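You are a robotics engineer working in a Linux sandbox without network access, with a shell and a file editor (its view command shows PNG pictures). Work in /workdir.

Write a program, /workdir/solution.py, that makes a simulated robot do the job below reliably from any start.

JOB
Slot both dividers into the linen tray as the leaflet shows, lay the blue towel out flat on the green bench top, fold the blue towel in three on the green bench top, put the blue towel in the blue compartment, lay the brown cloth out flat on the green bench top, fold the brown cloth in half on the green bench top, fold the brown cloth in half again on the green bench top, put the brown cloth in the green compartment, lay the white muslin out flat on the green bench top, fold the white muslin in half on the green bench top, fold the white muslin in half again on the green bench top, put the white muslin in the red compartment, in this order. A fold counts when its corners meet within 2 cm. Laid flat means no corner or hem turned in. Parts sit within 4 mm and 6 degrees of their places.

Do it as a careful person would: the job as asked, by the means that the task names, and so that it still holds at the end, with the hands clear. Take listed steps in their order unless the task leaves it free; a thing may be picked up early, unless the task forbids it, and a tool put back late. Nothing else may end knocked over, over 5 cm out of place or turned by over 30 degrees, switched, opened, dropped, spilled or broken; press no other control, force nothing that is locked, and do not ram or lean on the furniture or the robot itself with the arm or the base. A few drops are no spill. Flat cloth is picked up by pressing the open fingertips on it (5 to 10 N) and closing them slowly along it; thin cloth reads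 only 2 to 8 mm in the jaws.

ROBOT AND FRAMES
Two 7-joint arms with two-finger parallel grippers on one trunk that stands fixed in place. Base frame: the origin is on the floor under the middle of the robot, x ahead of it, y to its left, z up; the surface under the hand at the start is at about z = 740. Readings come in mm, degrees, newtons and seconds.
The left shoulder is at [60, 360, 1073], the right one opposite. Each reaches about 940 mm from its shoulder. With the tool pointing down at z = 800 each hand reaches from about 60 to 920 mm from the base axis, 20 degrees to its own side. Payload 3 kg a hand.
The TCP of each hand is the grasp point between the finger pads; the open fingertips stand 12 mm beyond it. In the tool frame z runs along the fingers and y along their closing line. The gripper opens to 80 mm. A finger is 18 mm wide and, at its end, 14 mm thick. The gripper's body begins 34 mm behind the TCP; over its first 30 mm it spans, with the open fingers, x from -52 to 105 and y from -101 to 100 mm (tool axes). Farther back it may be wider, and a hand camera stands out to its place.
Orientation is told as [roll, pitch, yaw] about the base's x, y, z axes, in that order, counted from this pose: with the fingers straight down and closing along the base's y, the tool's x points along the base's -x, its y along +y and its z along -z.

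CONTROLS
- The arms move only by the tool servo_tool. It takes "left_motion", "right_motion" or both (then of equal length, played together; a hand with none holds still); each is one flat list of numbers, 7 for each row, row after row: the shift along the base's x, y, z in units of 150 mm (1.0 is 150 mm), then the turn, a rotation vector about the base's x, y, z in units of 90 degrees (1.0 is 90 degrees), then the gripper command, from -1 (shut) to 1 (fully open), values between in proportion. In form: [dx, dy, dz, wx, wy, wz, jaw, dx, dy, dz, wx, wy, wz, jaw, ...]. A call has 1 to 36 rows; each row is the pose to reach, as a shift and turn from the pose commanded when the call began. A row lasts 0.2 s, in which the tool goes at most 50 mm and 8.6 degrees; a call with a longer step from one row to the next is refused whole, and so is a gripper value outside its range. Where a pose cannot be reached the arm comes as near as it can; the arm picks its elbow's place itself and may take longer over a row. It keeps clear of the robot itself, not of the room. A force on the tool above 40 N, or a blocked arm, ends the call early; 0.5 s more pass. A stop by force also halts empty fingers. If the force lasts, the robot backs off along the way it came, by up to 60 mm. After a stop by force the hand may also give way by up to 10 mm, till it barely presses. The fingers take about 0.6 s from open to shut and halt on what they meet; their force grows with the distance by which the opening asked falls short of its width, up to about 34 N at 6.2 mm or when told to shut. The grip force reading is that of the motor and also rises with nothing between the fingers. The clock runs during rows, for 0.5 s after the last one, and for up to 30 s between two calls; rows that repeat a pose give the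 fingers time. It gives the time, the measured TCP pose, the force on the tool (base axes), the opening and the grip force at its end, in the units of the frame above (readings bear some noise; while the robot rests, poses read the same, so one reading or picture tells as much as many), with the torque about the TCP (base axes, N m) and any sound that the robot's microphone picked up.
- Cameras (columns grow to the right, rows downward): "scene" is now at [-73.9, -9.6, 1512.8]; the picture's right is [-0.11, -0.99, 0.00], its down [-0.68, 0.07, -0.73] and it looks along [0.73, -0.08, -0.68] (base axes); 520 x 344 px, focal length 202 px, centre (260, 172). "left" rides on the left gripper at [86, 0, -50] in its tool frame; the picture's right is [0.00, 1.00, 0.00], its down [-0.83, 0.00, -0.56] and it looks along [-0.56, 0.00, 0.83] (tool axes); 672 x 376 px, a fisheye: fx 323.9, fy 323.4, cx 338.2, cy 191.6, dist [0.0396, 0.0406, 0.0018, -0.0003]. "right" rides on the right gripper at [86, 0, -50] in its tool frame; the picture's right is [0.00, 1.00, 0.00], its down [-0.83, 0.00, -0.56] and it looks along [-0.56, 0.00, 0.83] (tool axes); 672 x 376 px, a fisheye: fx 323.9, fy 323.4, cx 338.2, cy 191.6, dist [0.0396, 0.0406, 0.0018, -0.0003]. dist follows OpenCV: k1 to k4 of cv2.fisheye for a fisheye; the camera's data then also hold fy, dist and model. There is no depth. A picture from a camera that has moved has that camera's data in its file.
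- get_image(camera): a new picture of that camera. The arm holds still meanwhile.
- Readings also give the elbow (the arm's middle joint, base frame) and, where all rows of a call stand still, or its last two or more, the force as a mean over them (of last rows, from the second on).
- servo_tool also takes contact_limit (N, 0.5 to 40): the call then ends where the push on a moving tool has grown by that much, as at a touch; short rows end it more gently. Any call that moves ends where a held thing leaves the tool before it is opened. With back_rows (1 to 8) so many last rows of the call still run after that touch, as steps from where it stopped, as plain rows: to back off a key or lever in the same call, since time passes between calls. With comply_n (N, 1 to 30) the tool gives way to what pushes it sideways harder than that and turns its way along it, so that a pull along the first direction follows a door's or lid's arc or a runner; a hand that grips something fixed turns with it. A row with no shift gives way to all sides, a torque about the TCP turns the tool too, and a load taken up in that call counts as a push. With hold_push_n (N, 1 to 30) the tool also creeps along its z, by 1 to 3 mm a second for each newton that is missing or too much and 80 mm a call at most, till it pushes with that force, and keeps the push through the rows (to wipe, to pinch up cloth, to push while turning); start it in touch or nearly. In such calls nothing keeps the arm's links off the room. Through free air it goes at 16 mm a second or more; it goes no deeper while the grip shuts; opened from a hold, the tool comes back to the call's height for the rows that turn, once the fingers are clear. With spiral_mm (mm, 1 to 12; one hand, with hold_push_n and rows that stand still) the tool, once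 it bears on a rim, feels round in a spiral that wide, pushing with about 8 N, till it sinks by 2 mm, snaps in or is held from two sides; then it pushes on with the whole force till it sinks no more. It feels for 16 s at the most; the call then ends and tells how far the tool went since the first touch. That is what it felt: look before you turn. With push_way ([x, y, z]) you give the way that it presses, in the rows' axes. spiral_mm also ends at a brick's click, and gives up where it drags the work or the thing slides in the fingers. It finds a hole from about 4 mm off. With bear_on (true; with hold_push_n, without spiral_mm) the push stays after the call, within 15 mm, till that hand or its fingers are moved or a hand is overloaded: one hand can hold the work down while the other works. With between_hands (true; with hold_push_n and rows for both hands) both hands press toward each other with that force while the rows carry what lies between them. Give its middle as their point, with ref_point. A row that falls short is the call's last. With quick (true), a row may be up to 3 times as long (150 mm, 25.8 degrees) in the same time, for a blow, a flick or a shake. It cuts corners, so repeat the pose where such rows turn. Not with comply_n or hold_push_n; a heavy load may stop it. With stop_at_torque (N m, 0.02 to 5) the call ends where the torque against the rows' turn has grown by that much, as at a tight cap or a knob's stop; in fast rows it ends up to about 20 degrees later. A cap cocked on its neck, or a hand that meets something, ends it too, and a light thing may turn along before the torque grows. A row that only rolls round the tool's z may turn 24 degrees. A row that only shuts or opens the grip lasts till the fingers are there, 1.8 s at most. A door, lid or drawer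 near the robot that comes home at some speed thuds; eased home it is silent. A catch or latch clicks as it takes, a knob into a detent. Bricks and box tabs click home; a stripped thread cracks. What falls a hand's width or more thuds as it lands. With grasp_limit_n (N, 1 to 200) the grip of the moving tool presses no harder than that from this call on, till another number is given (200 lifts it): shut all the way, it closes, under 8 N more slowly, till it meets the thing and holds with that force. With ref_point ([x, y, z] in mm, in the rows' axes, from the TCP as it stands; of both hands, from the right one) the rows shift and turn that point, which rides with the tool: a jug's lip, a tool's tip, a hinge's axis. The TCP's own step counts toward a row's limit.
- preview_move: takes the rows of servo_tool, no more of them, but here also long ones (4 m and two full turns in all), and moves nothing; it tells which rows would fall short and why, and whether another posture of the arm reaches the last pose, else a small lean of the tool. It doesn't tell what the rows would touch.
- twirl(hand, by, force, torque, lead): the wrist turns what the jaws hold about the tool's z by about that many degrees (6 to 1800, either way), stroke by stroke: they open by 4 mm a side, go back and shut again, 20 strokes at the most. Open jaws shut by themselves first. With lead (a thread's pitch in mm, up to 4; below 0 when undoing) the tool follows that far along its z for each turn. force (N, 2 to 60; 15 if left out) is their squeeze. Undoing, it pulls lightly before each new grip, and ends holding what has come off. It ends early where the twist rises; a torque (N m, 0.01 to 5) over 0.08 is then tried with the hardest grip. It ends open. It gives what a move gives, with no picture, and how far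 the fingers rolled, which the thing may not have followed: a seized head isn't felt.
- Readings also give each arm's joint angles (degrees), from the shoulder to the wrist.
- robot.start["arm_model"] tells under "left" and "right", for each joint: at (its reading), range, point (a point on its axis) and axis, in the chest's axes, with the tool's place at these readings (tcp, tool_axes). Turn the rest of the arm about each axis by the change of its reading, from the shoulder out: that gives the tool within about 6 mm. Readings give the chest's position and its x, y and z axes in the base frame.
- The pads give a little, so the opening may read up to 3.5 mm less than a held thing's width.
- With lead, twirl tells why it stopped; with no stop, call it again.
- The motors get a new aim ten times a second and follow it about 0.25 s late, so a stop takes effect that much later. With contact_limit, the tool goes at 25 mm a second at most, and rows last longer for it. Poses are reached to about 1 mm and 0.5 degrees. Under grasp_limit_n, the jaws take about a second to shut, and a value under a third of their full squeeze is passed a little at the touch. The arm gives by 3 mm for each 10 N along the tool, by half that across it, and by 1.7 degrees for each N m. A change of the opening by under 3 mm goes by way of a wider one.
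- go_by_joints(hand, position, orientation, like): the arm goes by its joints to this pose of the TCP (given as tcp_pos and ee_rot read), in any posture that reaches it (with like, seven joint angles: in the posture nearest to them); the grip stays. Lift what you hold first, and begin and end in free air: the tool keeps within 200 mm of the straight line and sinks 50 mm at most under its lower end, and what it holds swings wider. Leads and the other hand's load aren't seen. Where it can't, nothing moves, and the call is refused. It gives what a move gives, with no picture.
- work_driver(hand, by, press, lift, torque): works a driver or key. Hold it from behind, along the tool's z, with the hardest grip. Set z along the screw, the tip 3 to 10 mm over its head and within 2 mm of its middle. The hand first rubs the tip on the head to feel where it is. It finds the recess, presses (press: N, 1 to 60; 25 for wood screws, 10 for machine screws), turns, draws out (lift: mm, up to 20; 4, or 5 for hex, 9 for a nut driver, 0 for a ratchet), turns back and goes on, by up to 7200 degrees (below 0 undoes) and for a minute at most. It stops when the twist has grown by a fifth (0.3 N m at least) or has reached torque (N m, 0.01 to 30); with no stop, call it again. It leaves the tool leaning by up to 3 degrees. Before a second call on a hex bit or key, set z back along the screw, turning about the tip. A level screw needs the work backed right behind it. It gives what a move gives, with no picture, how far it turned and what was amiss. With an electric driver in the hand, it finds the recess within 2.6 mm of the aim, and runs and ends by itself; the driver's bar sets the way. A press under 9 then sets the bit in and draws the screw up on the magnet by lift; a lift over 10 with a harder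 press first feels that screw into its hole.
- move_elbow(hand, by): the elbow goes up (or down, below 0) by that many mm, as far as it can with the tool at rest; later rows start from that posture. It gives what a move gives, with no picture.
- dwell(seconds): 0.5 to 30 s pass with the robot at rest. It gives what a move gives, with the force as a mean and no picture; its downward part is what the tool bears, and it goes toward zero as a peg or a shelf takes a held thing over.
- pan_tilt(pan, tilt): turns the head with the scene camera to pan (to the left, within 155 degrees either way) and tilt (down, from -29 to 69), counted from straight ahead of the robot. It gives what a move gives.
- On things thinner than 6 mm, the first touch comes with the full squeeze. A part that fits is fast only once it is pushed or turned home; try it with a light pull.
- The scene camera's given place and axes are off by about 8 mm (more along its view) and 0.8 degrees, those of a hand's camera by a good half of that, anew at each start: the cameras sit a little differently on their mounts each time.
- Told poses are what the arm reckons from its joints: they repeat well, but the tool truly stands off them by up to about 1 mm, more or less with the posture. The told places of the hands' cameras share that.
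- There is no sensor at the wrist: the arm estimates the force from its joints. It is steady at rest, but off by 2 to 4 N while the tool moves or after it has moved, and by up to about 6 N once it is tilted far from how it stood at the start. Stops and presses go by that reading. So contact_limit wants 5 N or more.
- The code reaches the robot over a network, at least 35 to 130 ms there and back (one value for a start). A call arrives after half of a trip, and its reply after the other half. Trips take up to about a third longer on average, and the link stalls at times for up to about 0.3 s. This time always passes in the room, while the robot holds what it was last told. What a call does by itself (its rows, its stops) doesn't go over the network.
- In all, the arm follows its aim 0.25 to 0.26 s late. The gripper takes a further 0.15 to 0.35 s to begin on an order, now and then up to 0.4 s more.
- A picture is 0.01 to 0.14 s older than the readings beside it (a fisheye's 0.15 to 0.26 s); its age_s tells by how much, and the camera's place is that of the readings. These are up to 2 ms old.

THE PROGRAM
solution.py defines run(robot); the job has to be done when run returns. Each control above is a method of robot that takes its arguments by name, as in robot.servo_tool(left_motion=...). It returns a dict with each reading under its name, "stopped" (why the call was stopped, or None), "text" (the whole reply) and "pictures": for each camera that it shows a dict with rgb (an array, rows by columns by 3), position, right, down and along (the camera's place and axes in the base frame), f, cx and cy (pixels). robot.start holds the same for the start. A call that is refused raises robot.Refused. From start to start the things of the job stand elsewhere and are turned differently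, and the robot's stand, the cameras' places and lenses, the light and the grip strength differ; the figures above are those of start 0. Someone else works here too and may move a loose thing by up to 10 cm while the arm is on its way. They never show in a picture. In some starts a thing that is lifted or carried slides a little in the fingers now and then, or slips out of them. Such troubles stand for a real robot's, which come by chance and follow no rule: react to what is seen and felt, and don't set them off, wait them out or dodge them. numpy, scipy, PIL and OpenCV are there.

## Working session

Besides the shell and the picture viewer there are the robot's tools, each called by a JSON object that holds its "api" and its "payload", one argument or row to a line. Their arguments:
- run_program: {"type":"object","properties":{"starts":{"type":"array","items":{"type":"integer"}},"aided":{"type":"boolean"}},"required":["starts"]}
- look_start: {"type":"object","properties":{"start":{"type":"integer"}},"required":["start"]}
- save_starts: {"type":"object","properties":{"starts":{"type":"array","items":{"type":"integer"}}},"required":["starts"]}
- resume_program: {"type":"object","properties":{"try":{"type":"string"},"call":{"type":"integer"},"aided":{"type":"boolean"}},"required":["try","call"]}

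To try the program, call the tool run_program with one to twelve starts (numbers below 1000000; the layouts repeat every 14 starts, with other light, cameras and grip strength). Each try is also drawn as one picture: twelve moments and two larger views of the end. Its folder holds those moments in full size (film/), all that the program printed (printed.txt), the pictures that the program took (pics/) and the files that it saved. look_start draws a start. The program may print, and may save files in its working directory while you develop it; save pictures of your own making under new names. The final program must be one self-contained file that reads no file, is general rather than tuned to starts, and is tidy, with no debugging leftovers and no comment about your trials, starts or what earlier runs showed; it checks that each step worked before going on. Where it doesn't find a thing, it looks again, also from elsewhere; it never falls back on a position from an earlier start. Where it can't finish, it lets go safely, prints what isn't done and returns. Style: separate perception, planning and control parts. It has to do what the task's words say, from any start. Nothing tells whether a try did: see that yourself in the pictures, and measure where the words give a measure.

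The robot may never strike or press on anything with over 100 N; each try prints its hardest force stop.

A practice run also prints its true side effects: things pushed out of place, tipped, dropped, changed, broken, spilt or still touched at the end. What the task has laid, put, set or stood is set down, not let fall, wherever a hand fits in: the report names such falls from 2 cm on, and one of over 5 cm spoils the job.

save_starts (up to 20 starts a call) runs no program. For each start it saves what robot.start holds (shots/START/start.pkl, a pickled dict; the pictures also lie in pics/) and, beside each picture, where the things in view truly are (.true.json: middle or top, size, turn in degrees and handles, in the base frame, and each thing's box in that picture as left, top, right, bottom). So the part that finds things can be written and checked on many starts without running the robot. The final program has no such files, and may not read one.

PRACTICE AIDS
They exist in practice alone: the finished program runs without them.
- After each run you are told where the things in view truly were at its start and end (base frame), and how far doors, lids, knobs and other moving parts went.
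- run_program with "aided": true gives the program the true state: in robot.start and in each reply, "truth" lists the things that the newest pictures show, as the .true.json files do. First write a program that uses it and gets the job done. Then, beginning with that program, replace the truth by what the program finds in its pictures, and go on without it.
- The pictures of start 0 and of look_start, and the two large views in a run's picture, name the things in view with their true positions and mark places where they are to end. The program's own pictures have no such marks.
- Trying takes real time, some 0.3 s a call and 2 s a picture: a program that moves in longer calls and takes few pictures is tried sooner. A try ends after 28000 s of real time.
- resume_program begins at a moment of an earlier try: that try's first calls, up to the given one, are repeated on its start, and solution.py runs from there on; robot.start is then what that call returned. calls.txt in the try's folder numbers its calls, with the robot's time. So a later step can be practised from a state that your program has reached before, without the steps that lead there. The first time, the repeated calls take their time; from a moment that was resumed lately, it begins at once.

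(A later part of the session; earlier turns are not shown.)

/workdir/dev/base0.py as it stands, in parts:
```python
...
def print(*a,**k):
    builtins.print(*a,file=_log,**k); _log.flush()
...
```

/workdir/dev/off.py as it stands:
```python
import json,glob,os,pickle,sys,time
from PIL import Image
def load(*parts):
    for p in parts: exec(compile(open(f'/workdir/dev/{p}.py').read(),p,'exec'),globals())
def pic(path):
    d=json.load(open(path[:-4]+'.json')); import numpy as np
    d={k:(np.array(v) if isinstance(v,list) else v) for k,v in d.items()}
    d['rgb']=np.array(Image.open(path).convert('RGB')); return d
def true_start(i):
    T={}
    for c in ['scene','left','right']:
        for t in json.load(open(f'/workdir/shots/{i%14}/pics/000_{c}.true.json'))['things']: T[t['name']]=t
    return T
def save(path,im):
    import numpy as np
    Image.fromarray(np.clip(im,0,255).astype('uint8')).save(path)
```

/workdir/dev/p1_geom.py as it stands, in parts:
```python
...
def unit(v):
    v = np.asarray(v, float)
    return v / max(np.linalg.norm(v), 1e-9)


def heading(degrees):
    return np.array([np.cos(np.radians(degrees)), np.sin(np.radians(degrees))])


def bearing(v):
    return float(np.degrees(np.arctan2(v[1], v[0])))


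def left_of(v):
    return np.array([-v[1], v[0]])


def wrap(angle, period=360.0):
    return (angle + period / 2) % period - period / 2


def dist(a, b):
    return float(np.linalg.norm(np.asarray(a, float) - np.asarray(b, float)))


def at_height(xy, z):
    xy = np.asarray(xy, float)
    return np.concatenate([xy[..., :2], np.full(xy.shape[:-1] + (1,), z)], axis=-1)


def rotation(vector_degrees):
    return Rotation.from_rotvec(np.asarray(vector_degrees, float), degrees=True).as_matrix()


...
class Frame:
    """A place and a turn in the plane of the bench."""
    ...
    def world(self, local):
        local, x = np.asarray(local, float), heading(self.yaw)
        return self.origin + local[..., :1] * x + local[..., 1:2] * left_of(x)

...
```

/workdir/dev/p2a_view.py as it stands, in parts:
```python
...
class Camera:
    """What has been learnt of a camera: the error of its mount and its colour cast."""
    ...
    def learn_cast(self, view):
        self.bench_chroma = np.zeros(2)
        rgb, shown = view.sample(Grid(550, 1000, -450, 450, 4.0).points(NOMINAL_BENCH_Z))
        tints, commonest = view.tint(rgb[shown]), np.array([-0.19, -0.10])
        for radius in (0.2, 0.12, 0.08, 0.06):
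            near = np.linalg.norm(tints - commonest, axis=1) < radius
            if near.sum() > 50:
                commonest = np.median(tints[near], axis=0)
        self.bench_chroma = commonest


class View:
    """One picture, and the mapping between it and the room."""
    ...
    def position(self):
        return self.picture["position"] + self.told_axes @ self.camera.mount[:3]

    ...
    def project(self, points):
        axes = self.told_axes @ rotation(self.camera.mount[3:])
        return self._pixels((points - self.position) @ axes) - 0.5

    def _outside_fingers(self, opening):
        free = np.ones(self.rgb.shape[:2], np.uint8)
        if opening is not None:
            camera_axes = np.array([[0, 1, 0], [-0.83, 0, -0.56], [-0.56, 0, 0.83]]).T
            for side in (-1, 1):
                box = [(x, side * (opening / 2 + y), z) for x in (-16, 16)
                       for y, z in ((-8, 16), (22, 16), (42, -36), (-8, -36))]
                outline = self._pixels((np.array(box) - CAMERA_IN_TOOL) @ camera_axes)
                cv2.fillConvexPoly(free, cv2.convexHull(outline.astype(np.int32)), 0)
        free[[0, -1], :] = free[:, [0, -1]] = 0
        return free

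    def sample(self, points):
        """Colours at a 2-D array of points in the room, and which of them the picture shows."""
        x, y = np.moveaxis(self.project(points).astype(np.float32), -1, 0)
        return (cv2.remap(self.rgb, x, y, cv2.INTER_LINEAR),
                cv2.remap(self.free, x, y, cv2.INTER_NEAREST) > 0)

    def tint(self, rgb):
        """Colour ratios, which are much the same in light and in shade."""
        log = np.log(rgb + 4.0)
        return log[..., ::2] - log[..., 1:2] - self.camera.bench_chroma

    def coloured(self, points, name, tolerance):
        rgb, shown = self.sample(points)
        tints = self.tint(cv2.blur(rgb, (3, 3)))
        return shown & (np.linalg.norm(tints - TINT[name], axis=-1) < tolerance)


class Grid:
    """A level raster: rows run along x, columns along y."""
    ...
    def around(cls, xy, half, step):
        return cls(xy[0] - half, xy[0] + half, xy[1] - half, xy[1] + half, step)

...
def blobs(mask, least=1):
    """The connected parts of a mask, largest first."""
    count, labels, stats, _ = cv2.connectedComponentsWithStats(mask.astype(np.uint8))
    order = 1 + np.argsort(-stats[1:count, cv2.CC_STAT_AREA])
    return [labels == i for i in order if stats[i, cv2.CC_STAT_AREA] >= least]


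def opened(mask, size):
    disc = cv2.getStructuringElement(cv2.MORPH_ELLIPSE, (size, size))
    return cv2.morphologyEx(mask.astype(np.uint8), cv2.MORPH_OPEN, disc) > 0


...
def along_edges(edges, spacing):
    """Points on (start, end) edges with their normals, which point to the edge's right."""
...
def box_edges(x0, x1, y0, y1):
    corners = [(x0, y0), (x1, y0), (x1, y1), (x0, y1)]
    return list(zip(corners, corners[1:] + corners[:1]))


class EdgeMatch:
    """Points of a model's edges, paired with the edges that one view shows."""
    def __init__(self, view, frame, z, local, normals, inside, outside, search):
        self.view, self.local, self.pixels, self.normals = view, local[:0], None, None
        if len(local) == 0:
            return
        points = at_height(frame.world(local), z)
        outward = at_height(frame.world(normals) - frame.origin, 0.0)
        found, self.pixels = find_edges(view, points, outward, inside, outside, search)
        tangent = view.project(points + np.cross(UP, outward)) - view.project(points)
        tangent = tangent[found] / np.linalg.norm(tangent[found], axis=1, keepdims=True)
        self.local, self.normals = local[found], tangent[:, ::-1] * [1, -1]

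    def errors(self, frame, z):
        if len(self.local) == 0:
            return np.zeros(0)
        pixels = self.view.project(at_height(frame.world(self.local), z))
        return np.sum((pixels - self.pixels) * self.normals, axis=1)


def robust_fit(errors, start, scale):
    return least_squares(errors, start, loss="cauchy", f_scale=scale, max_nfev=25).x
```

```bash
cd /workdir/dev; cat > p0_head.py <<'EOF'
"""Fit the dividers into the linen tray, then spread, fold and stow three cloths.

Lengths are in mm, angles in degrees, forces in N; places are in the robot's base frame.
The file has four parts: geometry, perception, planning and control. The job follows them.
"""
import itertools
from dataclasses import dataclass, replace

import cv2
import numpy as np
from scipy import ndimage
from scipy.optimize import least_squares
from scipy.spatial.transform import Rotation

# The robot
HANDS = ("left", "right")
SIDE = {"left": 1.0, "right": -1.0}
SHOULDER = {"left": np.array([60.0, 360.0, 1073.0]), "right": np.array([60.0, -360.0, 1073.0])}
WRIST_REACH, WRIST_BEHIND_TCP, WRIST_ASIDE = 715.0, 207.0, 88.0
YAW_RANGE = {"left": (-80.0, 225.0), "right": (-100.0, 205.0)}
FINGERTIP, FULLY_OPEN = 12.0, 80.0
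CAMERA_IN_TOOL, CAMERA_SQUINT = np.array([86.0, 0.0, -50.0]), 34.0

# The bench, the tray and its dividers
BENCH_Z, BENCH_WIDTH = 740.0, 1176.0
TRAY_HALF, TRAY_INNER_HALF = 186.0, 178.0
TRAY_FLOOR_Z, TRAY_RIM_Z = BENCH_Z + 6.0, BENCH_Z + 40.0
PATCH_NEAR, PATCH_FAR = 12.0, 171.0
COMPARTMENT_MIDDLE = 91.5
DIVIDER_THICKNESS, DIVIDER_HEIGHT = 10.0, 42.0


@dataclass(frozen=True)
class Divider:
    """A divider and its place in the tray's frame. It is held beside its ribs."""
    name: str
    length: float
    place: tuple
    turn: float
    hold_at: float


DIVIDERS = (Divider("long divider", 354.0, (0.0, 0.0), 0.0, -26.0),
            Divider("short divider", 171.0, (0.0, COMPARTMENT_MIDDLE), 90.0, 0.0))
EOF
python3 - <<'EOF'
s=open('p2a_view.py').read().replace('NOMINAL_BENCH_Z','BENCH_Z')
open('p2a_view.py','w').write(s)
EOF
cat > p2b_tray.py <<'EOF'


# The tray's frame: x runs from the red compartment to the green one, the blue one lies at -y.
PATCHES = {"red patch": (-PATCH_FAR, -PATCH_NEAR, PATCH_NEAR, PATCH_FAR),
           "green patch": (PATCH_NEAR, PATCH_FAR, PATCH_NEAR, PATCH_FAR),
           "blue patch": (-PATCH_FAR, PATCH_FAR, -PATCH_FAR, -PATCH_NEAR)}


def spot_tray(view):
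    """The tray's rough frame from two neighbouring floor patches, or None."""
    grid = Grid(400, 1200, -1000, 700, 4.0)
    points = grid.points(TRAY_FLOOR_Z)
    middles = {}
    for name, (x0, x1, y0, y1) in PATCHES.items():
        least = 0.4 * (x1 - x0) * (y1 - y0) / grid.step ** 2
        parts = blobs(opened(view.coloured(points, name, 0.2), 3), least)
        middles[name] = [grid.xy[part].mean(axis=0) for part in parts]
    for other, direction in (("green patch", 0.0), ("blue patch", -63.4)):
        apart = COMPARTMENT_MIDDLE * (2.0 if other == "green patch" else np.sqrt(5.0))
        for red, middle in itertools.product(middles["red patch"], middles[other]):
            if abs(dist(red, middle) - apart) < 30:
                turned = Frame(red, bearing(middle - red) - direction)
                return Frame(turned.world([COMPARTMENT_MIDDLE, -COMPARTMENT_MIDDLE]), turned.yaw)
    return None


def match_tray(view, tray, search):
    eye = tray.local(view.position)
    wall_share = (TRAY_RIM_Z - TRAY_FLOOR_Z) / (view.position[2] - TRAY_FLOOR_Z)
    matches = []
    for name, box in PATCHES.items():
        local, normals = along_edges(box_edges(*box), 9.0)
        beyond = local + 2.0 * normals
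        clear = np.abs(beyond + wall_share * (eye - beyond)).max(axis=1) < TRAY_INNER_HALF
        matches.append(EdgeMatch(view, tray, TRAY_FLOOR_Z, local[clear], normals[clear],
                                 name, "wood", search))
    return matches


def spot_bench(view):
    """The frame at the near left corner of the green top, x pointing away; or None."""
    grid = Grid(350, 950, -500, 900, 3.0)
    parts = blobs(opened(view.coloured(grid.points(BENCH_Z), "bench", 0.085), 3), 4000)
    if not parts:
        return None
    green = grid.xy[parts[0]]

    def corner(yaw):
        turned = Frame(np.zeros(2), yaw)
        local = turned.local(green)
        near, left = np.percentile(local[:, 0], 0.2), np.percentile(local[:, 1], 99.9)
        return np.sum(local[:, 0] < near + 15), Frame(turned.world([near, left]), yaw)

    return max(map(corner, np.arange(-20, 20.1, 0.5)), key=lambda c: c[0])[1]


def match_bench(view, bench, search):
    local, normals = along_edges([((0, 0), (0, -1100)), ((550, 0), (0, 0))], 12.0)
    near = np.linalg.norm(bench.world(local) - view.position[:2], axis=1) < 550
    return [EdgeMatch(view, bench, BENCH_Z, local[near], normals[near], "bench", "wood", search)]


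def calibrate(views, cameras, tray, bench):
    """Fit the cameras' mounts, the tray and the bench to the edges in many views.

    The mounts are written into `cameras`. Also gives the median error in pixels.
    """
    mount_spread = np.tile([4.0, 4.0, 4.0, 0.45, 0.45, 0.45], len(cameras))

    def unpack(p):
        for i, camera in enumerate(cameras):
            camera.mount = p[6 + 6 * i:12 + 6 * i]
        return Frame(p[0:2], p[2]), Frame(p[3:5], p[5])

    def errors(p):
        tray, bench = unpack(p)
        return np.concatenate([m.errors(tray) for m in on_tray]
                              + [m.errors(bench) for m in on_bench] + [0.3 * p[6:] / mount_spread])

    p = np.concatenate([tray.origin, [tray.yaw], bench.origin, [bench.yaw]]
                       + [camera.mount for camera in cameras])
    for search in (20.0, 8.0, 3.0):
        tray, bench = unpack(p)
        on_tray = [m for view in views for m in match_tray(view, tray, search)]
        on_bench = [m for view in views for m in match_bench(view, bench, search)]
        p = robust_fit(errors, p, search / 8)
    return (*unpack(p), float(np.median(np.abs(errors(p)))))


def fit_frame(frame, match, least):
    """Refine a frame by the edges that `match(frame, search)` finds; None if too few agree."""
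    for search in (14.0, 6.0, 2.5):
        matches, start = match(frame, search), np.append(frame.origin, frame.yaw)

        def errors(p):
            return np.concatenate([m.errors(Frame(p[:2], p[2])) for m in matches] + [0.01 * (p - start)])

        p = robust_fit(errors, start, search / 6)
        frame = Frame(p[:2], p[2])
    return frame if np.sum(np.abs(errors(p)) < 1.2) >= least else None


def find_tray(view):
    rough = spot_tray(view)
    return rough and fit_frame(rough, lambda frame, search: match_tray(view, frame, search), 60)


def spot_divider(views, divider, tray, bench):
    """The rough frame of a divider that stands on the bench, x along it; or None."""
    grid = Grid(500, 1100, -900, 600, 3.0)
    points = grid.points(BENCH_Z + DIVIDER_HEIGHT / 2)
    seen = [(view.coloured(points, "wood", 0.25), view.sample(points)[1]) for view in views]
    wood = np.any([w for w, _ in seen], axis=0) & np.all([w | ~shown for w, shown in seen], axis=0)
    on_bench = bench.local(grid.xy)
    wood &= (on_bench[..., 0] > 4) & (on_bench[..., 1] < -4) & (on_bench[..., 1] > 4 - BENCH_WIDTH)
    wood &= np.abs(tray.local(grid.xy)).max(axis=-1) > TRAY_HALF + 3
    half, best = divider.length / 2, (0.6, None)
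    offsets = Grid.around((0, 0), 3 * (half // 3 + 14) + 1.5, 3.0).xy + 1.5
    for yaw in np.arange(-90, 90, 2.0):
        along, across = np.abs(np.moveaxis(Frame(np.zeros(2), yaw).local(offsets), -1, 0))
        core = (along < half) & (across < 3.5)
        flanks = (along < half) & (np.abs(across - 27) < 4)
        ends = (np.abs(along - half - 26) < 10) & (across < 5)
        kernel = core / core.sum() - flanks / flanks.sum() - ends / ends.sum()
        score = cv2.filter2D(wood.astype(np.float32), -1, kernel, borderType=cv2.BORDER_CONSTANT)
        if score.max() > best[0]:
            best = score.max(), Frame(grid.xy[score > score.max() - 0.005].mean(axis=0), yaw)
    return best[1]


def match_divider(view, divider, frame, search):
    """Match the outline of a standing divider: of each face the lower edge if it is in sight."""
    half, thin = divider.length / 2, DIVIDER_THICKNESS / 2
    eye, matches = frame.local(view.position), []
    for edge in box_edges(-half, half, -thin, thin):
        is_end = dist(*edge) <= DIVIDER_THICKNESS
        local, normals = along_edges([edge], 1.0 if is_end else 6.0)
        keep = np.abs(local[:, 1]) < 3 if is_end else np.abs(local[:, 0]) > 16
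        z = BENCH_Z if (eye - local[0]) @ normals[0] > 0 else BENCH_Z + DIVIDER_HEIGHT
        matches.append(EdgeMatch(view, frame, z, local[keep], normals[keep], "wood", "bench", search))
    return matches


def find_divider(view, divider, tray, bench):
    """The exact frame of a standing divider, from a view from above it; or None."""
    rough = spot_divider([view], divider, tray, bench)
    frame = rough and fit_frame(rough, lambda f, search: match_divider(view, divider, f, search),
                                divider.length / 8)
    if frame and any(len(end.local) >= 3 for end in match_divider(view, divider, frame, 2.5)[1::2]):
        return frame
    return None
EOF
python3 - <<'EOF'
s=open('p2a_view.py').read()
s=s.replace("""        self.view, self.local, self.pixels, self.normals = view, local[:0], None, None
""","""        self.view, self.z, self.local, self.pixels, self.normals = view, z, local[:0], None, None
""").replace("def errors(self, frame, z):","def errors(self, frame):").replace("at_height(frame.world(self.local), z))","at_height(frame.world(self.local), self.z))")
open('p2a_view.py','w').write(s)
EOF
cat > t_cal.py <<'EOF'
exec(open('/workdir/dev/off.py').read()); load('p0_head','p1_geom','p2a_view','p2b_tray')
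np.set_printoptions(precision=2,suppress=True,linewidth=200)
def calib(run,sel=None):
    cams={h:Camera() for h in HANDS}; V={}
    for h in HANDS:
        V[h]=[View(pic(f),cams[h],80) for f in sorted(glob.glob(f'{run}/pics/*_{h}.png'))[1:]]
        cams[h].learn_cast(V[h][0])
    tray=spot_tray(V['right'][0]); bench=spot_bench(V['left'][0])
    views=[V[h][k] for h in HANDS for k in (sel[h] if sel else range(6))]
    t0=time.time(); r=calibrate(views,list(cams.values()),tray,bench)
    return cams,V,tray,bench,r,time.time()-t0
if __name__=='__main__':
  for i in (0,1,3,8,12,13):
    cams,V,t,b,(tray,bench,e),dt=calib(f'runs/008_start{i}',dict(left=[0,2,4],right=[0,1,3,4]))
    T=true_start(i); tc=np.array([755.5,T['red compartment']['top'][1]-91.5])
    print(i,'| tray',tray.origin-tc,'%.2f'%tray.yaw,'bench',bench.origin,'%.2f e%.2f %.0fs'%(bench.yaw,e,dt),cams['left'].mount,cams['right'].mount)
    for d in DIVIDERS:
        if d.name not in T: continue
        t0=time.time(); tr=np.array(T[d.name]['centre'][:2]); f=spot_divider([V['right'][0],V['right'][5]],d,tray,bench)
        print('   ',d.name,tr,T[d.name]['yaw'],f and (f.origin-tr,f.yaw),'%.1fs'%(time.time()-t0),end=' ')
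        for k in (0,5,7):
            f=find_divider(V['right'][k],d,tray,bench); print('|',f and (f.origin-tr),f and round(f.yaw,1),end=' ')
        print()
EOF
cd ..; python3 dev/t_cal.py
```

```text
0 | tray [ 0.78 -0.1 ] -0.17 bench [540.73 391.27] -0.02 e0.15 1s [-2.24  3.11  1.68 -0.06  0.55 -0.11] [ 5.15  3.93 -1.23 -0.23 -0.29  0.02]
    long divider [ 783. -336.] -92.0 (array([9.5, 1.5]), np.float64(-2.0)) 0.4s | [0.25 0.96] -2.1 | None None | None None 
    short divider [ 917. -207.] 4.0 (array([3., 0.]), np.float64(-88.0)) 0.5s | [  19.3  -267.43] -89.9 | [0.88 0.78] -86.6 | [  18.31 -267.67] -88.8 
1 | tray [-0.19  0.63] -0.06 bench [539.78 491.  ] -0.01 e0.17 1s [-2.63 -1.2   0.69 -0.11 -0.01 -0.47] [ 5.71 -2.95 -2.96 -0.66  0.21  0.29]
    long divider [ 767. -244.] -93.0 (array([ 183., -242.]), np.float64(-90.0)) 0.5s | [-0.49  0.23] -2.5 | [-1.12  0.92] -2.5 | None None 
    short divider [872. -72.] -10.0 (array([0. , 4.5]), np.float64(74.0)) 0.5s | None None | None None | None None 
3 | tray [1.59 0.26] 0.01 bench [539.94 390.47] 0.09 e0.13 1s [ 5.36  0.01  5.09 -0.13 -0.28 -0.26] [ 2.5  -4.69 -7.21 -0.44 -0.34  0.13]
    long divider [ 763. -334.] -87.0 (array([2.5, 1. ]), np.float64(2.0)) 0.4s | None None | None None | None None 
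    short divider [ 890. -216.] 27.0 (array([6., 0.]), np.float64(-58.0)) 0.4s | [  46.01 -258.22] -89.6 | [0.04 0.32] -63.2 | None None 
8 | tray [ 1.   -3.45] 0.00 bench [539.25 392.18] 0.08 e0.19 1s [ 2.46 -8.37 -0.55 -0.   -0.38 -0.3 ] [-3.79 -4.16  4.17 -0.57 -0.1  -0.17]
    long divider [ 761. -332.] -88.0 (array([ 190.5, -253. ]), np.float64(-90.0)) 0.4s | None None | None None | None None 
    short divider [ 917. -175.] 28.0 (array([ 1.5, -2. ]), np.float64(-64.0)) 0.4s | None None | [ 0.81 -2.86] -62.4 | None None 
12 | tray [ 1.92 -0.18] -0.04 bench [540.5  341.25] 0.06 e0.14 0s [-0.26 -5.91 18.02 -0.77 -0.36 -0.08] [ 2.37  0.19 -0.73 -0.22 -0.02  0.25]
    long divider [ 807. -381.] -91.0 (array([5., 0.]), np.float64(0.0)) 0.3s | [ 1.72 -0.45] -0.6 | [-56.4  -63.49] 0.1 | None None 
    short divider [ 849. -270.] -26.0 (array([2., 3.]), np.float64(60.0)) 0.4s | None None | None None | [0.58 0.65] 65.0 
13 | tray [ 1.09 -1.81] 0.02 bench [540.2  394.46] 0.03 e0.19 1s [ 3.07 -3.97 -2.29 -0.59 -0.07 -0.18] [-4.5  -5.91 13.35  0.21 -0.12  0.25]
    long divider [ 759. -340.] -85.0 (array([5., 1.]), np.float64(4.0)) 0.4s | [ -46.06 -414.91] -0.0 | None None | None None 
    short divider [ 911. -213.] -35.0 (array([7.5, 1.5]), np.float64(50.0)) 0.4s | None None | None None | None None 
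```

```bash
cd /workdir; python3 - <<'EOF'
s=open('dev/p2b_tray.py').read()
old=s[s.index('def spot_divider'):s.index('    half, best = divider.length')]
new='''def spot_divider(views, divider, tray, bench):
    """The rough frame of a divider that stands on the bench, x along it; or None."""
    grid = Grid(500, 1100, -900, 600, 3.0)
    points = grid.points(BENCH_Z + DIVIDER_HEIGHT / 2)
    on_bench = bench.local(grid.xy)
    wood = (on_bench[..., 0] > 4) & (on_bench[..., 1] < -4) & (on_bench[..., 1] > 4 - BENCH_WIDTH)
    seen = np.zeros_like(wood)
    for view in views:
        shown = view.sample(points)[1]
        for z in (BENCH_Z, TRAY_RIM_Z):
            shown &= np.abs(tray.local(view.slid_to(points, z))).max(axis=-1) > TRAY_HALF + 4
        wood &= view.coloured(points, "wood", 0.25) | ~shown
        seen |= shown
    wood &= seen
'''
s=s.replace(old,new)
open('dev/p2b_tray.py','w').write(s)
s=open('dev/p2a_view.py').read()
s=s.replace('''    def _outside_fingers''','''    def slid_to(self, points, z):
        """Where the lines of sight through these points cross a height."""
        rays = points - self.position
        return self.position + rays * (z - self.position[2]) / rays[..., 2:]

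    def _outside_fingers''')
open('dev/p2a_view.py','w').write(s)
EOF
cat > dev/t_div.py <<'EOF'
exec(open('/workdir/dev/t_cal.py').read().split("if __name__")[0])
ims=[]
for i in (0,1,3,8,12,13):
    cams,V,t,b,(tray,bench,e),dt=calib(f'runs/008_start{i}',dict(left=[0,2,4],right=[0,1,3,4]))
    T=true_start(i)
    for d,k in ((DIVIDERS[0],0),(DIVIDERS[1],5)):
        v=V['right'][k]; f=spot_divider([v],d,tray,bench); tr=np.array(T[d.name]['centre'][:2])
        im=cv2.resize(v.rgb,None,fx=2,fy=2).astype('uint8').copy()
        if f is None: print(i,d.name,'no spot'); f=Frame(tr.astype(float),T[d.name]['yaw']+90)
        g=fit_frame(f,lambda f,s:match_divider(v,d,f,s),0); M=match_divider(v,d,g,2.5)
        print(i,d.name,f.origin-tr,g.origin-tr,[len(m.local) for m in M])
        for m in M:
            if len(m.local):
                for p in m.pixels: cv2.circle(im,tuple((2*p+.5).astype(int)),1,(255,0,0),-1)
        c=(2*v.project(at_height(tr,760))).astype(int); w=(110 if k==0 else 140); h=210 if k==0 else 80
        im=np.pad(im,((300,300),(300,300),(0,0)))[c[1]+300-h:c[1]+300+h,c[0]+300-w:c[0]+300+w]
        ims.append(im)
A=np.hstack(ims[0::2]); B=np.hstack(ims[1::2]); W=max(A.shape[1],B.shape[1])
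save('v/m.png',np.vstack([np.pad(x,((0,0),(0,W-x.shape[1]),(0,0))) for x in (A,B)]))
EOF
python3 dev/t_div.py
```

```text
0 long divider [9.5 1.5] [0.25 0.96] [46, 0, 52, 6]
0 short divider [ 5. -1.] [0.88 0.78] [22, 6, 22, 6]
1 long divider [5.44 4.56] [-0.49  0.23] [52, 6, 54, 6]
1 short divider [0. 3.] [ 76.94 153.83] [0, 0, 0, 0]
3 long divider [10.  1.] [0.34 0.24] [36, 6, 52, 6]
3 short divider [ 9.6 -1.8] [0.04 0.32] [22, 6, 22, 6]
8 long divider [ 4.71 -1.86] [ 0.4  -3.78] [19, 5, 53, 6]
8 short divider [ 5. -3.] [ 0.81 -2.86] [22, 6, 15, 6]
12 long divider [5. 0.] [ 1.72 -0.45] [4, 4, 51, 6]
12 short divider [ -31. -114.] [-129.49 -127.7 ] [0, 0, 0, 0]
13 long divider [6.5 1. ] [ 0.72 -1.66] [3, 6, 53, 6]
13 short divider [6.  1.5] [122.5  138.31] [0, 0, 0, 0]
```

View /workdir/v/m.png

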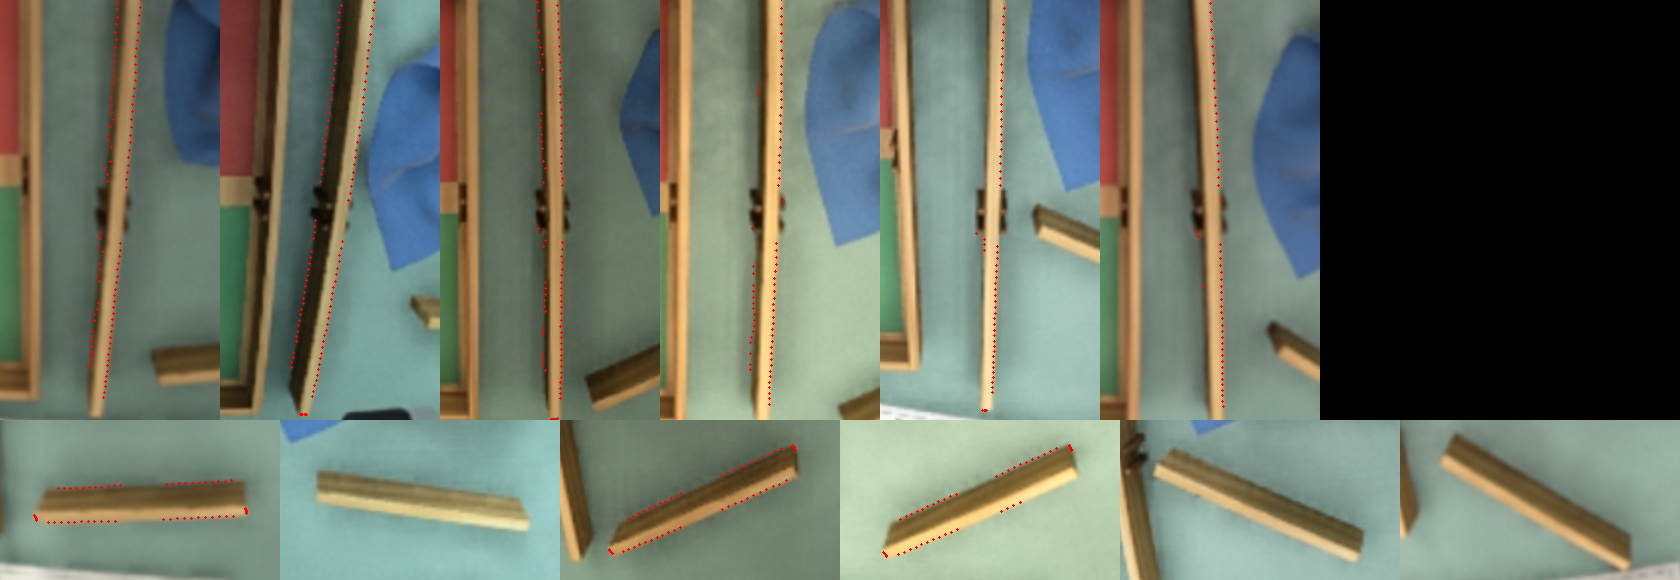

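```bash
cd /workdir; cat > dev/t_div2.py <<'EOF'
exec(open('/workdir/dev/t_cal.py').read().split("if __name__")[0])
for i in (1,12,13,0,8):
    cams,V,t,b,(tray,bench,e),dt=calib(f'runs/008_start{i}',dict(left=[0,2,4],right=[0,1,3,4]))
    T=true_start(i); d=DIVIDERS[1]; v=V['right'][5]
    tr=np.array(T[d.name]['centre'][:2]); f=spot_divider([v],d,tray,bench); g=Frame(tr.astype(float),T[d.name]['yaw']+90)
    print(i,f,g)
    print([len(m.local) for m in match_divider(v,d,f,14)],[len(m.local) for m in match_divider(v,d,g,14)])
    l=np.stack([np.linspace(-60,60,20),np.zeros(20)],1)
    for z,off in((782,0),(761,5),(761,-5)):
        rgb,_=v.sample(at_height(g.world(l+[0,off]),z)[None]); print('  ',np.median(rgb[0],0),np.median(v.tint(rgb[0]),0))
EOF
python3 dev/t_div2.py
```

```text
1 Frame(origin=array([872., -69.]), yaw=np.float64(74.0)) Frame(origin=array([872., -72.]), yaw=80.0)
[22, 0, 22, 0] [22, 3, 22, 6]
   [220.6  204.02 145.6 ] [ 0.36 -0.27]
   [136.28 120.38  78.06] [ 0.41 -0.38]
   [215.84 197.12 142.41] [ 0.37 -0.29]
12 Frame(origin=array([ 818., -384.]), yaw=np.float64(8.0)) Frame(origin=array([ 849., -270.]), yaw=64.0)
[19, 0, 22, 0] [22, 5, 22, 6]
   [226.87 192.96 137.72] [ 0.35 -0.28]
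   [104.12  91.06  57.42] [ 0.32 -0.38]
   [124.35 106.21  66.12] [ 0.35 -0.4 ]
13 Frame(origin=array([ 917. , -211.5]), yaw=np.float64(50.0)) Frame(origin=array([ 911., -213.]), yaw=55.0)
[21, 0, 22, 0] [21, 3, 22, 4]
   [223.73 178.37 118.61] [ 0.37 -0.31]
   [97.95 78.47 46.54] [ 0.36 -0.42]
   [123.46  98.16  56.75] [ 0.37 -0.44]
0 Frame(origin=array([ 922., -208.]), yaw=np.float64(-88.0)) Frame(origin=array([ 917., -207.]), yaw=94.0)
[22, 4, 22, 0] [22, 6, 22, 6]
   [199.3  159.71 105.64] [ 0.39 -0.3 ]
   [104.73  84.64  48.77] [ 0.39 -0.42]
   [130.13 103.19  60.48] [ 0.4  -0.42]
8 Frame(origin=array([ 922., -178.]), yaw=np.float64(-64.0)) Frame(origin=array([ 917., -175.]), yaw=118.0)
[22, 4, 20, 6] [20, 6, 22, 5]
   [254.1  217.55 137.55] [ 0.27 -0.28]
   [120.57  94.98  46.32] [ 0.34 -0.5 ]
   [209.16 168.56  99.25] [ 0.34 -0.35]
```

```bash
cd /workdir/dev; python3 - <<'EOF'
s=open('p2b_tray.py').read()
s=s.replace("for search in (14.0, 6.0, 2.5):","for search in (14.0, 14.0, 6.0, 2.5):").replace("""            return np.concatenate([m.errors(Frame(p[:2], p[2])) for m in matches] + [0.01 * (p - start)])""","""            return np.concatenate([m.errors(Frame(p[:2], p[2])) for m in matches]
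                                  + [0.2 * (p - start)])""")
open('p2b_tray.py','w').write(s)
EOF
cat > p3a_pose.py <<'EOF'


# ----------------------------------------------------------------------------------------------
# Planning
# ----------------------------------------------------------------------------------------------

@dataclass(frozen=True, eq=False)
class Pose:
    """A hand's pose and opening.

    At yaw 0 the fingers close along y and the camera is on the robot's side of them. `lean` is
    the level direction in which the fingers point; its length is their angle from the vertical.
    """
    position: np.ndarray
    yaw: float = 0.0
    lean: tuple = (0.0, 0.0)
    opening: float = FULLY_OPEN

    @classmethod
    def from_vector(cls, v):
        return cls(np.array(v[:3]), float(v[3]), np.array(v[4:6]), float(v[6]))

    @classmethod
    def from_axes(cls, position, axes, near_yaw, opening):
        fingers = axes[:, 2]
        lean = unit(fingers[:2]) * np.degrees(np.arccos(np.clip(-fingers[2], -1, 1)))
        upright = rotation([-lean[1], lean[0], 0.0]) @ axes
        yaw = near_yaw + wrap(bearing(-upright[:, 0]) - near_yaw)
        return cls(np.array(position, float), yaw, lean, opening)

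    @property
    def vector(self):
        return np.concatenate([self.position, [self.yaw], self.lean, [self.opening]])

    @property
    def axes(self):
        return rotation([self.lean[1], -self.lean[0], 0]) @ rotation([0, 0, self.yaw]) @ FINGERS_DOWN

    @property
    def xy(self):
        return np.asarray(self.position[:2], float)

    def but(self, **changes):
        return replace(self, **changes)

    def at_z(self, z):
        return self.but(position=at_height(self.position, z))

    def shifted(self, xy=(0.0, 0.0), up=0.0):
        return self.but(position=self.position + np.append(xy, up))


def in_reach(hand, pose, margin=0.0):
    fingers = pose.axes[:, 2]
    to_shoulder = SHOULDER[hand] - pose.position + WRIST_BEHIND_TCP * fingers
    along = to_shoulder @ fingers
    across = np.linalg.norm(to_shoulder - along * fingers)
    return np.hypot(along, across - WRIST_ASIDE) <= WRIST_REACH - margin


def leant_to_reach(hand, pose, direction=None, most=45.0, margin=0.0):
    """The pose with the least extra lean that brings it within reach, or None."""
    direction = unit(pose.xy - SHOULDER[hand][:2] if direction is None else direction)
    for angle in np.arange(0.0, most + 0.1, 2.5):
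        leant = pose.but(lean=pose.lean + angle * direction)
        if in_reach(hand, leant, margin):
            return leant
    return None


def jaw_yaw(hand, yaw, liked):
    """Of the yaws that close the fingers along the same line, the usable one nearest `liked`."""
    low, high = YAW_RANGE[hand]
    usable = [y for y in wrap(yaw, 180.0) + np.arange(-180, 361, 180) if low <= y <= high]
    return float(min(usable, key=lambda y: abs(y - liked)))


def camera_pose(place, yaw, tilt):
    """The pose that puts the hand's camera there, looking `tilt` ahead of straight down."""
    pose = Pose(np.zeros(3), yaw, (tilt - CAMERA_SQUINT) * heading(yaw))
    return pose.but(position=np.asarray(place, float) - pose.axes @ CAMERA_IN_TOOL)


def survey_poses(tray, bench):
    """Pairs of poses from which the cameras see the tray and the bench's edges from many sides."""
    left = [((60, -370), 1100, -50, 34), ((100, -270), 1050, 100, 34), ((100, -90), 1050, -75, 34)]
    right = [((-55, 245), 1030, -80, 34), ((-15, -165), 1040, 90, 29), ((45, 55), 1060, 150, 34)]
    return [{"left": camera_pose(at_height(bench.world(l[0]), l[1]), *l[2:]),
             "right": camera_pose(at_height(tray.world(r[0]), r[1]), *r[2:])}
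            for l, r in zip(left[::-1], right)]


def pose_above(frame):
    """The right hand's pose for looking straight down on a frame."""
    return camera_pose(at_height(frame.origin, BENCH_Z + 350), 180.0, 5.0)


def divider_grasp(divider, frame):
    """The right hand's pose for taking a standing divider; it leans where the divider is far."""
    yaw = jaw_yaw("right", frame.yaw, 180.0 if divider.turn == 0 else 90.0)
    along = heading(yaw)
    upright = Pose(at_height(frame.origin + divider.hold_at * along, BENCH_Z + 31), yaw, opening=44)
    if in_reach("right", upright, margin=3):
        return upright
    outward = unit(upright.xy - SHOULDER["right"][:2])
    across = left_of(along) * np.sign(left_of(along) @ outward)
    if abs(along @ outward) > 0.87:
        return leant_to_reach("right", upright.shifted(up=3), along * np.sign(along @ outward), 35, 3)
    return leant_to_reach("right", upright.shifted(-7 * across, 3).but(opening=64), across, 40, 3)


def divider_seat(divider, tray, grasp):
    """The pose in which the divider, held as in `grasp`, stands in its slots."""
    yaw = jaw_yaw("right", tray.yaw + divider.turn, grasp.yaw)
    xy = tray.world(divider.place) + divider.hold_at * heading(yaw)
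    return Pose(at_height(xy, grasp.position[2] + TRAY_FLOOR_Z - BENCH_Z), yaw, opening=0.0)
EOF
cat > p4a_arms.py <<'EOF'


# ----------------------------------------------------------------------------------------------
# Control
# ----------------------------------------------------------------------------------------------

# Paces, as the most mm and degrees in one row
FAST, BRISK, GENTLE, SLOW = (90.0, 16.0), (46.0, 8.0), (25.0, 6.0), (12.0, 4.0)
ROWS_PER_CALL = 36


class Setback(Exception):
    """A try at a step went wrong; the step may be tried again."""


class GiveUp(Exception):
    """A step cannot be done."""


class Arms:
    """Moves the hands, and keeps their poses and readings."""

    def __init__(self, robot):
        self.robot = robot
        self.pose = {hand: Pose(np.zeros(3), 70.0, opening=min(robot.start[f"{hand}_grip_width"],
                                                               FULLY_OPEN)) for hand in HANDS}
        self._read(robot.start, self.pose)

    def _read(self, reply, asked):
        self.readings = reply
        for hand, pose in {**self.pose, **asked}.items():
            turn = Rotation.from_euler("xyz", reply[f"{hand}_ee_rot"], degrees=True).as_matrix()
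            self.pose[hand] = Pose.from_axes(reply[f"{hand}_tcp_pos"], turn @ FINGERS_DOWN,
                                             pose.yaw, pose.opening)

    def width(self, hand):
        return self.readings[f"{hand}_grip_width"]

    def squeeze(self, hand):
        return self.readings[f"{hand}_finger_force"]

    def _rows(self, paths, pace, settle):
        """The paths cut into rows: an array of rows by hands by pose vectors."""
        last, rows = np.array([self.pose[hand].vector for hand in paths]), []
        for poses in zip(*paths.values()):
            goal = np.array([pose.vector for pose in poses])
            last[:, 6] = goal[:, 6]
            change = goal - last
            shift = np.linalg.norm(change[:, :3], axis=1).max()
            turn = np.linalg.norm(change[:, 3:6], axis=1).max() * 1.02
            count = max(int(np.ceil(max(shift / pace[0], turn / pace[1]))), 1)
            rows += [last + change * (i + 1) / count for i in range(count)]
            last = goal
        return np.array(rows + [last] * settle)

    def _motion(self, hand, vectors):
        start, numbers = self.pose[hand], []
        for pose in map(Pose.from_vector, vectors):
            turn = Rotation.from_matrix(pose.axes @ start.axes.T).as_rotvec(degrees=True)
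            numbers += [*(pose.position - start.position) / 150, *turn / 90,
                        np.clip(2 * pose.opening / FULLY_OPEN - 1, -1, 1)]
        return [float(n) for n in numbers]

    def follow(self, paths, pace=BRISK, settle=0, **options):
        """Lead hands through their lists of poses together. Gives why they stopped, or None."""
        rows = self._rows(paths, pace, settle)
        if pace is FAST:
            options["quick"] = True
        while len(rows):
            turned = np.abs(rows[:, :, 3] - [self.pose[hand].yaw for hand in paths]).max(axis=1)
            count = min([ROWS_PER_CALL, len(rows), *np.flatnonzero(turned > 160)[:1] + 1])
            part, rows = rows[:count], rows[count:]
            motions = {f"{hand}_motion": self._motion(hand, part[:, i]) for i, hand in enumerate(paths)}
            reply = self.robot.servo_tool(**motions, **options)
            self._read(reply, {hand: Pose.from_vector(part[-1, i]) for i, hand in enumerate(paths)})
            if reply["stopped"]:
                return reply["stopped"]
        return None

    def go(self, paths, pace=BRISK, settle=0):
        """Like follow, for moves that should meet nothing and arrive."""
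        stopped = self.follow(paths, pace, settle)
        if stopped:
            raise Setback(stopped)
        for hand, path in paths.items():
            if dist(self.pose[hand].position, path[-1].position) > 12:
                raise Setback(f"the {hand} hand fell short")

    def set_openings(self, openings):
        """Work the fingers where the hands stand; `openings` gives each hand's successive widths."""
        return self.follow({hand: [self.pose[hand].but(opening=w) for w in widths]
                            for hand, widths in openings.items()})

    def shut(self, hands):
        """Shut the fingers hard. Where they stall, easing off a little frees them."""
        self.set_openings({hand: [0.0] for hand in hands})
        for _ in range(2):
            weak = [hand for hand in hands if self.squeeze(hand) < 15]
            if weak:
                self.set_openings({hand: [self.width(hand) + 1.5, 0.0] for hand in weak})

    def travel(self, goals, height=BENCH_Z + 150):
        """Take empty hands to their goals, going no lower than `height` between them."""
        paths = {}
        for hand, goal in goals.items():
            now = self.pose[hand]
            paths[hand] = [now.at_z(max(now.position[2], height)),
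                           goal.at_z(max(goal.position[2], height)), goal]
        useful = [i for i in range(3) if i == 1 or any(
            dist(path[i].position, (self.pose[hand] if i == 0 else path[1]).position) > 1
            for hand, path in paths.items())]
        self.go({hand: [path[i] for i in useful] for hand, path in paths.items()}, FAST, settle=2)


class Eyes:
    """Takes the hand cameras' pictures."""

    def __init__(self, robot, arms):
        self.robot, self.arms = robot, arms
        self.cameras = {hand: Camera() for hand in HANDS}

    def view(self, hand):
        picture = self.robot.get_image(camera=hand)["pictures"][hand]
        return View(picture, self.cameras[hand], self.arms.width(hand))

    def views_from(self, poses):
        self.arms.travel(poses)
        return {hand: self.view(hand) for hand in poses}
EOF
cat > p5a_job.py <<'EOF'


# ----------------------------------------------------------------------------------------------
# The job
# ----------------------------------------------------------------------------------------------

class Workplace:
    """The robot, and where the bench and the tray stand."""

    def __init__(self, robot):
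        self.arms = Arms(robot)
        self.eyes = Eyes(robot, self.arms)
        self.tray = self.bench = None

    def survey(self):
        """Find the bench and the tray, and learn how the cameras sit on the hands."""
        for x, aside, tilt in ((600, 0, 20), (520, 120, 28), (600, -120, 20)):
            first = self.eyes.views_from({"left": camera_pose((x, 200 + aside, 1200), 0, tilt),
                                          "right": camera_pose((x, -400 - aside, 1200), 0, tilt)})
            for hand, view in first.items():
                self.eyes.cameras[hand].learn_cast(view)
            tray, bench = spot_tray(first["right"]), spot_bench(first["left"])
            if tray and bench:
                break
        else:
            raise GiveUp("the tray or the bench is not to be seen")
        views = list(first.values())
        for poses in survey_poses(tray, bench):
            views += self.eyes.views_from(poses).values()
        self.tray, self.bench, error = calibrate(views, list(self.eyes.cameras.values()), tray, bench)
        log("survey", self.tray, self.bench, error, [c.mount for c in self.eyes.cameras.values()])  # DEV
        if error > 1.0:
            raise Setback("the views of the tray do not agree")

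    def look_at_tray(self):
        view = self.eyes.views_from({"right": pose_above(self.tray)})["right"]
        tray = fit_frame(self.tray, lambda frame, search: match_tray(view, frame, search), 60)
        self.tray = tray or find_tray(view) or self.tray
        log("tray", self.tray)  # DEV
        return view


class DividerWork:
    """Takes one divider from the bench and slots it into the tray."""

    def __init__(self, place, divider):
        self.place, self.arms, self.eyes, self.divider = place, place.arms, place.eyes, divider

    def find(self):
        place = self.place
        for local in ((100, 230), (100, 430), (-50, 330), (100, 650)):
            near = Frame(place.tray.world(local), 0.0)
            view = self.eyes.views_from({"right": pose_above(near)})["right"]
            rough = spot_divider([view], self.divider, place.tray, place.bench)
            log("rough", rough)  # DEV
            if rough:
                view = self.eyes.views_from({"right": pose_above(rough)})["right"]
                frame = find_divider(view, self.divider, place.tray, place.bench)
                log("fine", frame, truth(self.divider.name))  # DEV
                if frame:
                    return frame
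        raise Setback(f"the {self.divider.name} is not to be seen standing on the bench")

    def take(self, frame):
        grasp = divider_grasp(self.divider, frame)
        if grasp is None:
            raise GiveUp(f"the {self.divider.name} is out of reach")
        above = grasp.but(position=grasp.position - 60 * grasp.axes[:, 2])
        self.arms.travel({"right": above}, BENCH_Z + 100)
        self.arms.go({"right": [grasp]}, GENTLE, settle=1)
        self.arms.shut(["right"])
        if not 6 < self.arms.width("right") < 13:
            raise Setback("the fingers missed the divider")
        return grasp.but(opening=0.0)

    def insert(self, grasp):
        arms = self.arms
        seat = divider_seat(self.divider, self.place.tray, grasp)
        clear = seat.position[2] + TRAY_RIM_Z - TRAY_FLOOR_Z + 22
        lifted = grasp.but(position=grasp.position - 20 * grasp.axes[:, 2]).at_z(clear)
        arms.go({"right": [lifted, seat.at_z(clear)]}, settle=1)
        arms.go({"right": [seat.at_z(clear - 12)]}, GENTLE, settle=1)
        arms.follow({"right": [seat.shifted(up=-8)]}, SLOW, contact_limit=8)
        log("sunk", arms.pose["right"].position - seat.position)  # DEV
        if arms.pose["right"].position[2] > seat.position[2] + 6:
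            arms.follow({"right": [arms.pose["right"]]}, settle=3, hold_push_n=12, spiral_mm=5)
            log("spiral", arms.pose["right"].position - seat.position, arms.readings["text"][:300])  # DEV
        if arms.pose["right"].position[2] > seat.position[2] + 6:
            arms.follow({"right": [arms.pose["right"].at_z(seat.position[2] - 8)]}, SLOW, contact_limit=10)
            log("sunk", arms.pose["right"].position - seat.position)  # DEV
        arms.set_openings({"right": [40.0]})
        arms.go({"right": [arms.pose["right"].shifted(up=60)]})

    def run(self):
        self.place.look_at_tray()
        self.insert(self.take(self.find()))
EOF
cat > harness.py <<'EOF'
import builtins, time as _time, traceback
_log = open('log.txt', 'w'); _T = {}; _S = dict(n=0, t=0.0, w=_time.time())
np.set_printoptions(precision=1, suppress=True, linewidth=220)
def log(*a):
    builtins.print(f"[{_S['n']:3d} {_S['t']:5.0f}s w{_time.time()-_S['w']:5.0f}]", *a, file=_log); _log.flush()
def truth(name, key=None):
    t = _T.get(name)
    if t is None: return None
    if key: return np.array(t[key])
    if 'own_corners' in t: return (np.array(t['own_corners']).astype(int).tolist(), t.get('lies_open'), t.get('top_z'))
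    return {k: t[k] for k in ('centre', 'yaw', 'tilt') if k in t}
class Spy:
    def __init__(s, r): s._r = r; s.start = r.start; s.Refused = r.Refused; s._t(r.start)
    def _t(s, r):
        tr = r.get('truth')
        if tr is not None:
            for t in (tr['things'] if isinstance(tr, dict) else tr): _T[t['name']] = t
    def __getattr__(s, name):
        f = getattr(s._r, name)
        def g(**k):
            try: r = f(**k)
            except s.Refused as e:
                log('REFUSED', name, e); raise
            _S['n'] += 1; s._t(r)
            if name == 'get_image':
                if _T: builtins.print(_S['n'], k['camera'], __import__('json').dumps({n: t for n, t in _T.items() if 'own_corners' in t or 'divider' in n}), file=_tl); _tl.flush()
            elif 't' in r:
                _S['t'] = r['t']
                hs = [h for h in HANDS if h + '_motion' in k]
                builtins.print(f"   . {_S['n']:3d} {r['t']:6.1f}", name if name != 'servo_tool' else len(k[hs[0] + '_motion']) // 7, {a: b for a, b in k.items() if 'motion' not in a} or '',
                    *[f"{h[0]}{np.array(r[h+'_tcp_pos'])}{np.array(r[h+'_ee_rot']).round()} F{np.array(r[h+'_ft_force']).round()} w{r[h+'_grip_width']} g{r[h+'_finger_force']:.0f}" for h in hs], ('STOP ' + r['stopped'][:110]) if r['stopped'] else '', file=_log); _log.flush()
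            return r
        return g
_tl = open('truth.txt', 'w')
def run(robot):
    try: main(Spy(robot))
    except Exception:
        log(traceback.format_exc()); builtins.print(traceback.format_exc()[-600:])
    log('END')
EOF
cat > build.sh <<'EOF'
#!/bin/bash
# build.sh EXPERIMENT.py  -> development build;  build.sh final -> clean file
cd /workdir/dev
if [ "$1" = final ]; then cat p[0-9]*.py | grep -v '# DEV$' > ../solution.py
else (cat p[0-9]*.py | sed 's/^def run(robot)/def main(robot)/'; cat harness.py; cat "$@" </dev/null) > ../solution.py; fi
python3 -m py_compile ../solution.py && wc -l ../solution.py
EOF
chmod +x build.sh
cat > e_div.py <<'EOF'
def main(robot):
    p=Workplace(robot); p.survey()
    p.arms.travel({"left":camera_pose((560,330,1150),0,20)})
    for d in DIVIDERS:
        DividerWork(p,d).run()
    p.look_at_tray()
    log([truth(d.name) for d in DIVIDERS], truth('linen tray'))
EOF
./build.sh e_div.py; cd ..; python3 dev/t_cal.py | grep short
```

```text
833 ../solution.py
    short divider [ 917. -207.] 4.0 (array([3., 0.]), np.float64(-88.0)) 0.5s | None None | [0.89 0.78] -86.6 | None None 
    short divider [872. -72.] -10.0 (array([0. , 4.5]), np.float64(74.0)) 0.5s | [-1.54  0.53] 80.2 | [-1.54  1.08] 80.3 | None None 
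    short divider [ 890. -216.] 27.0 (array([6., 0.]), np.float64(-58.0)) 0.5s | [-217.98 -122.53] 3.1 | [0.04 0.32] -63.2 | [-0.47 -0.31] -63.2 
    short divider [ 917. -175.] 28.0 (array([ 1.5, -2. ]), np.float64(-64.0)) 0.5s | None None | [ 0.82 -2.86] -62.4 | None None 
    short divider [ 849. -270.] -26.0 (array([2., 3.]), np.float64(60.0)) 0.5s | [0.53 0.  ] 64.2 | None None | [0.59 0.64] 65.0 
    short divider [ 911. -213.] -35.0 (array([7.5, 1.5]), np.float64(50.0)) 0.5s | [-242.64 -136.02] 4.9 | [ 0.78 -0.92] 55.0 | None None 
```

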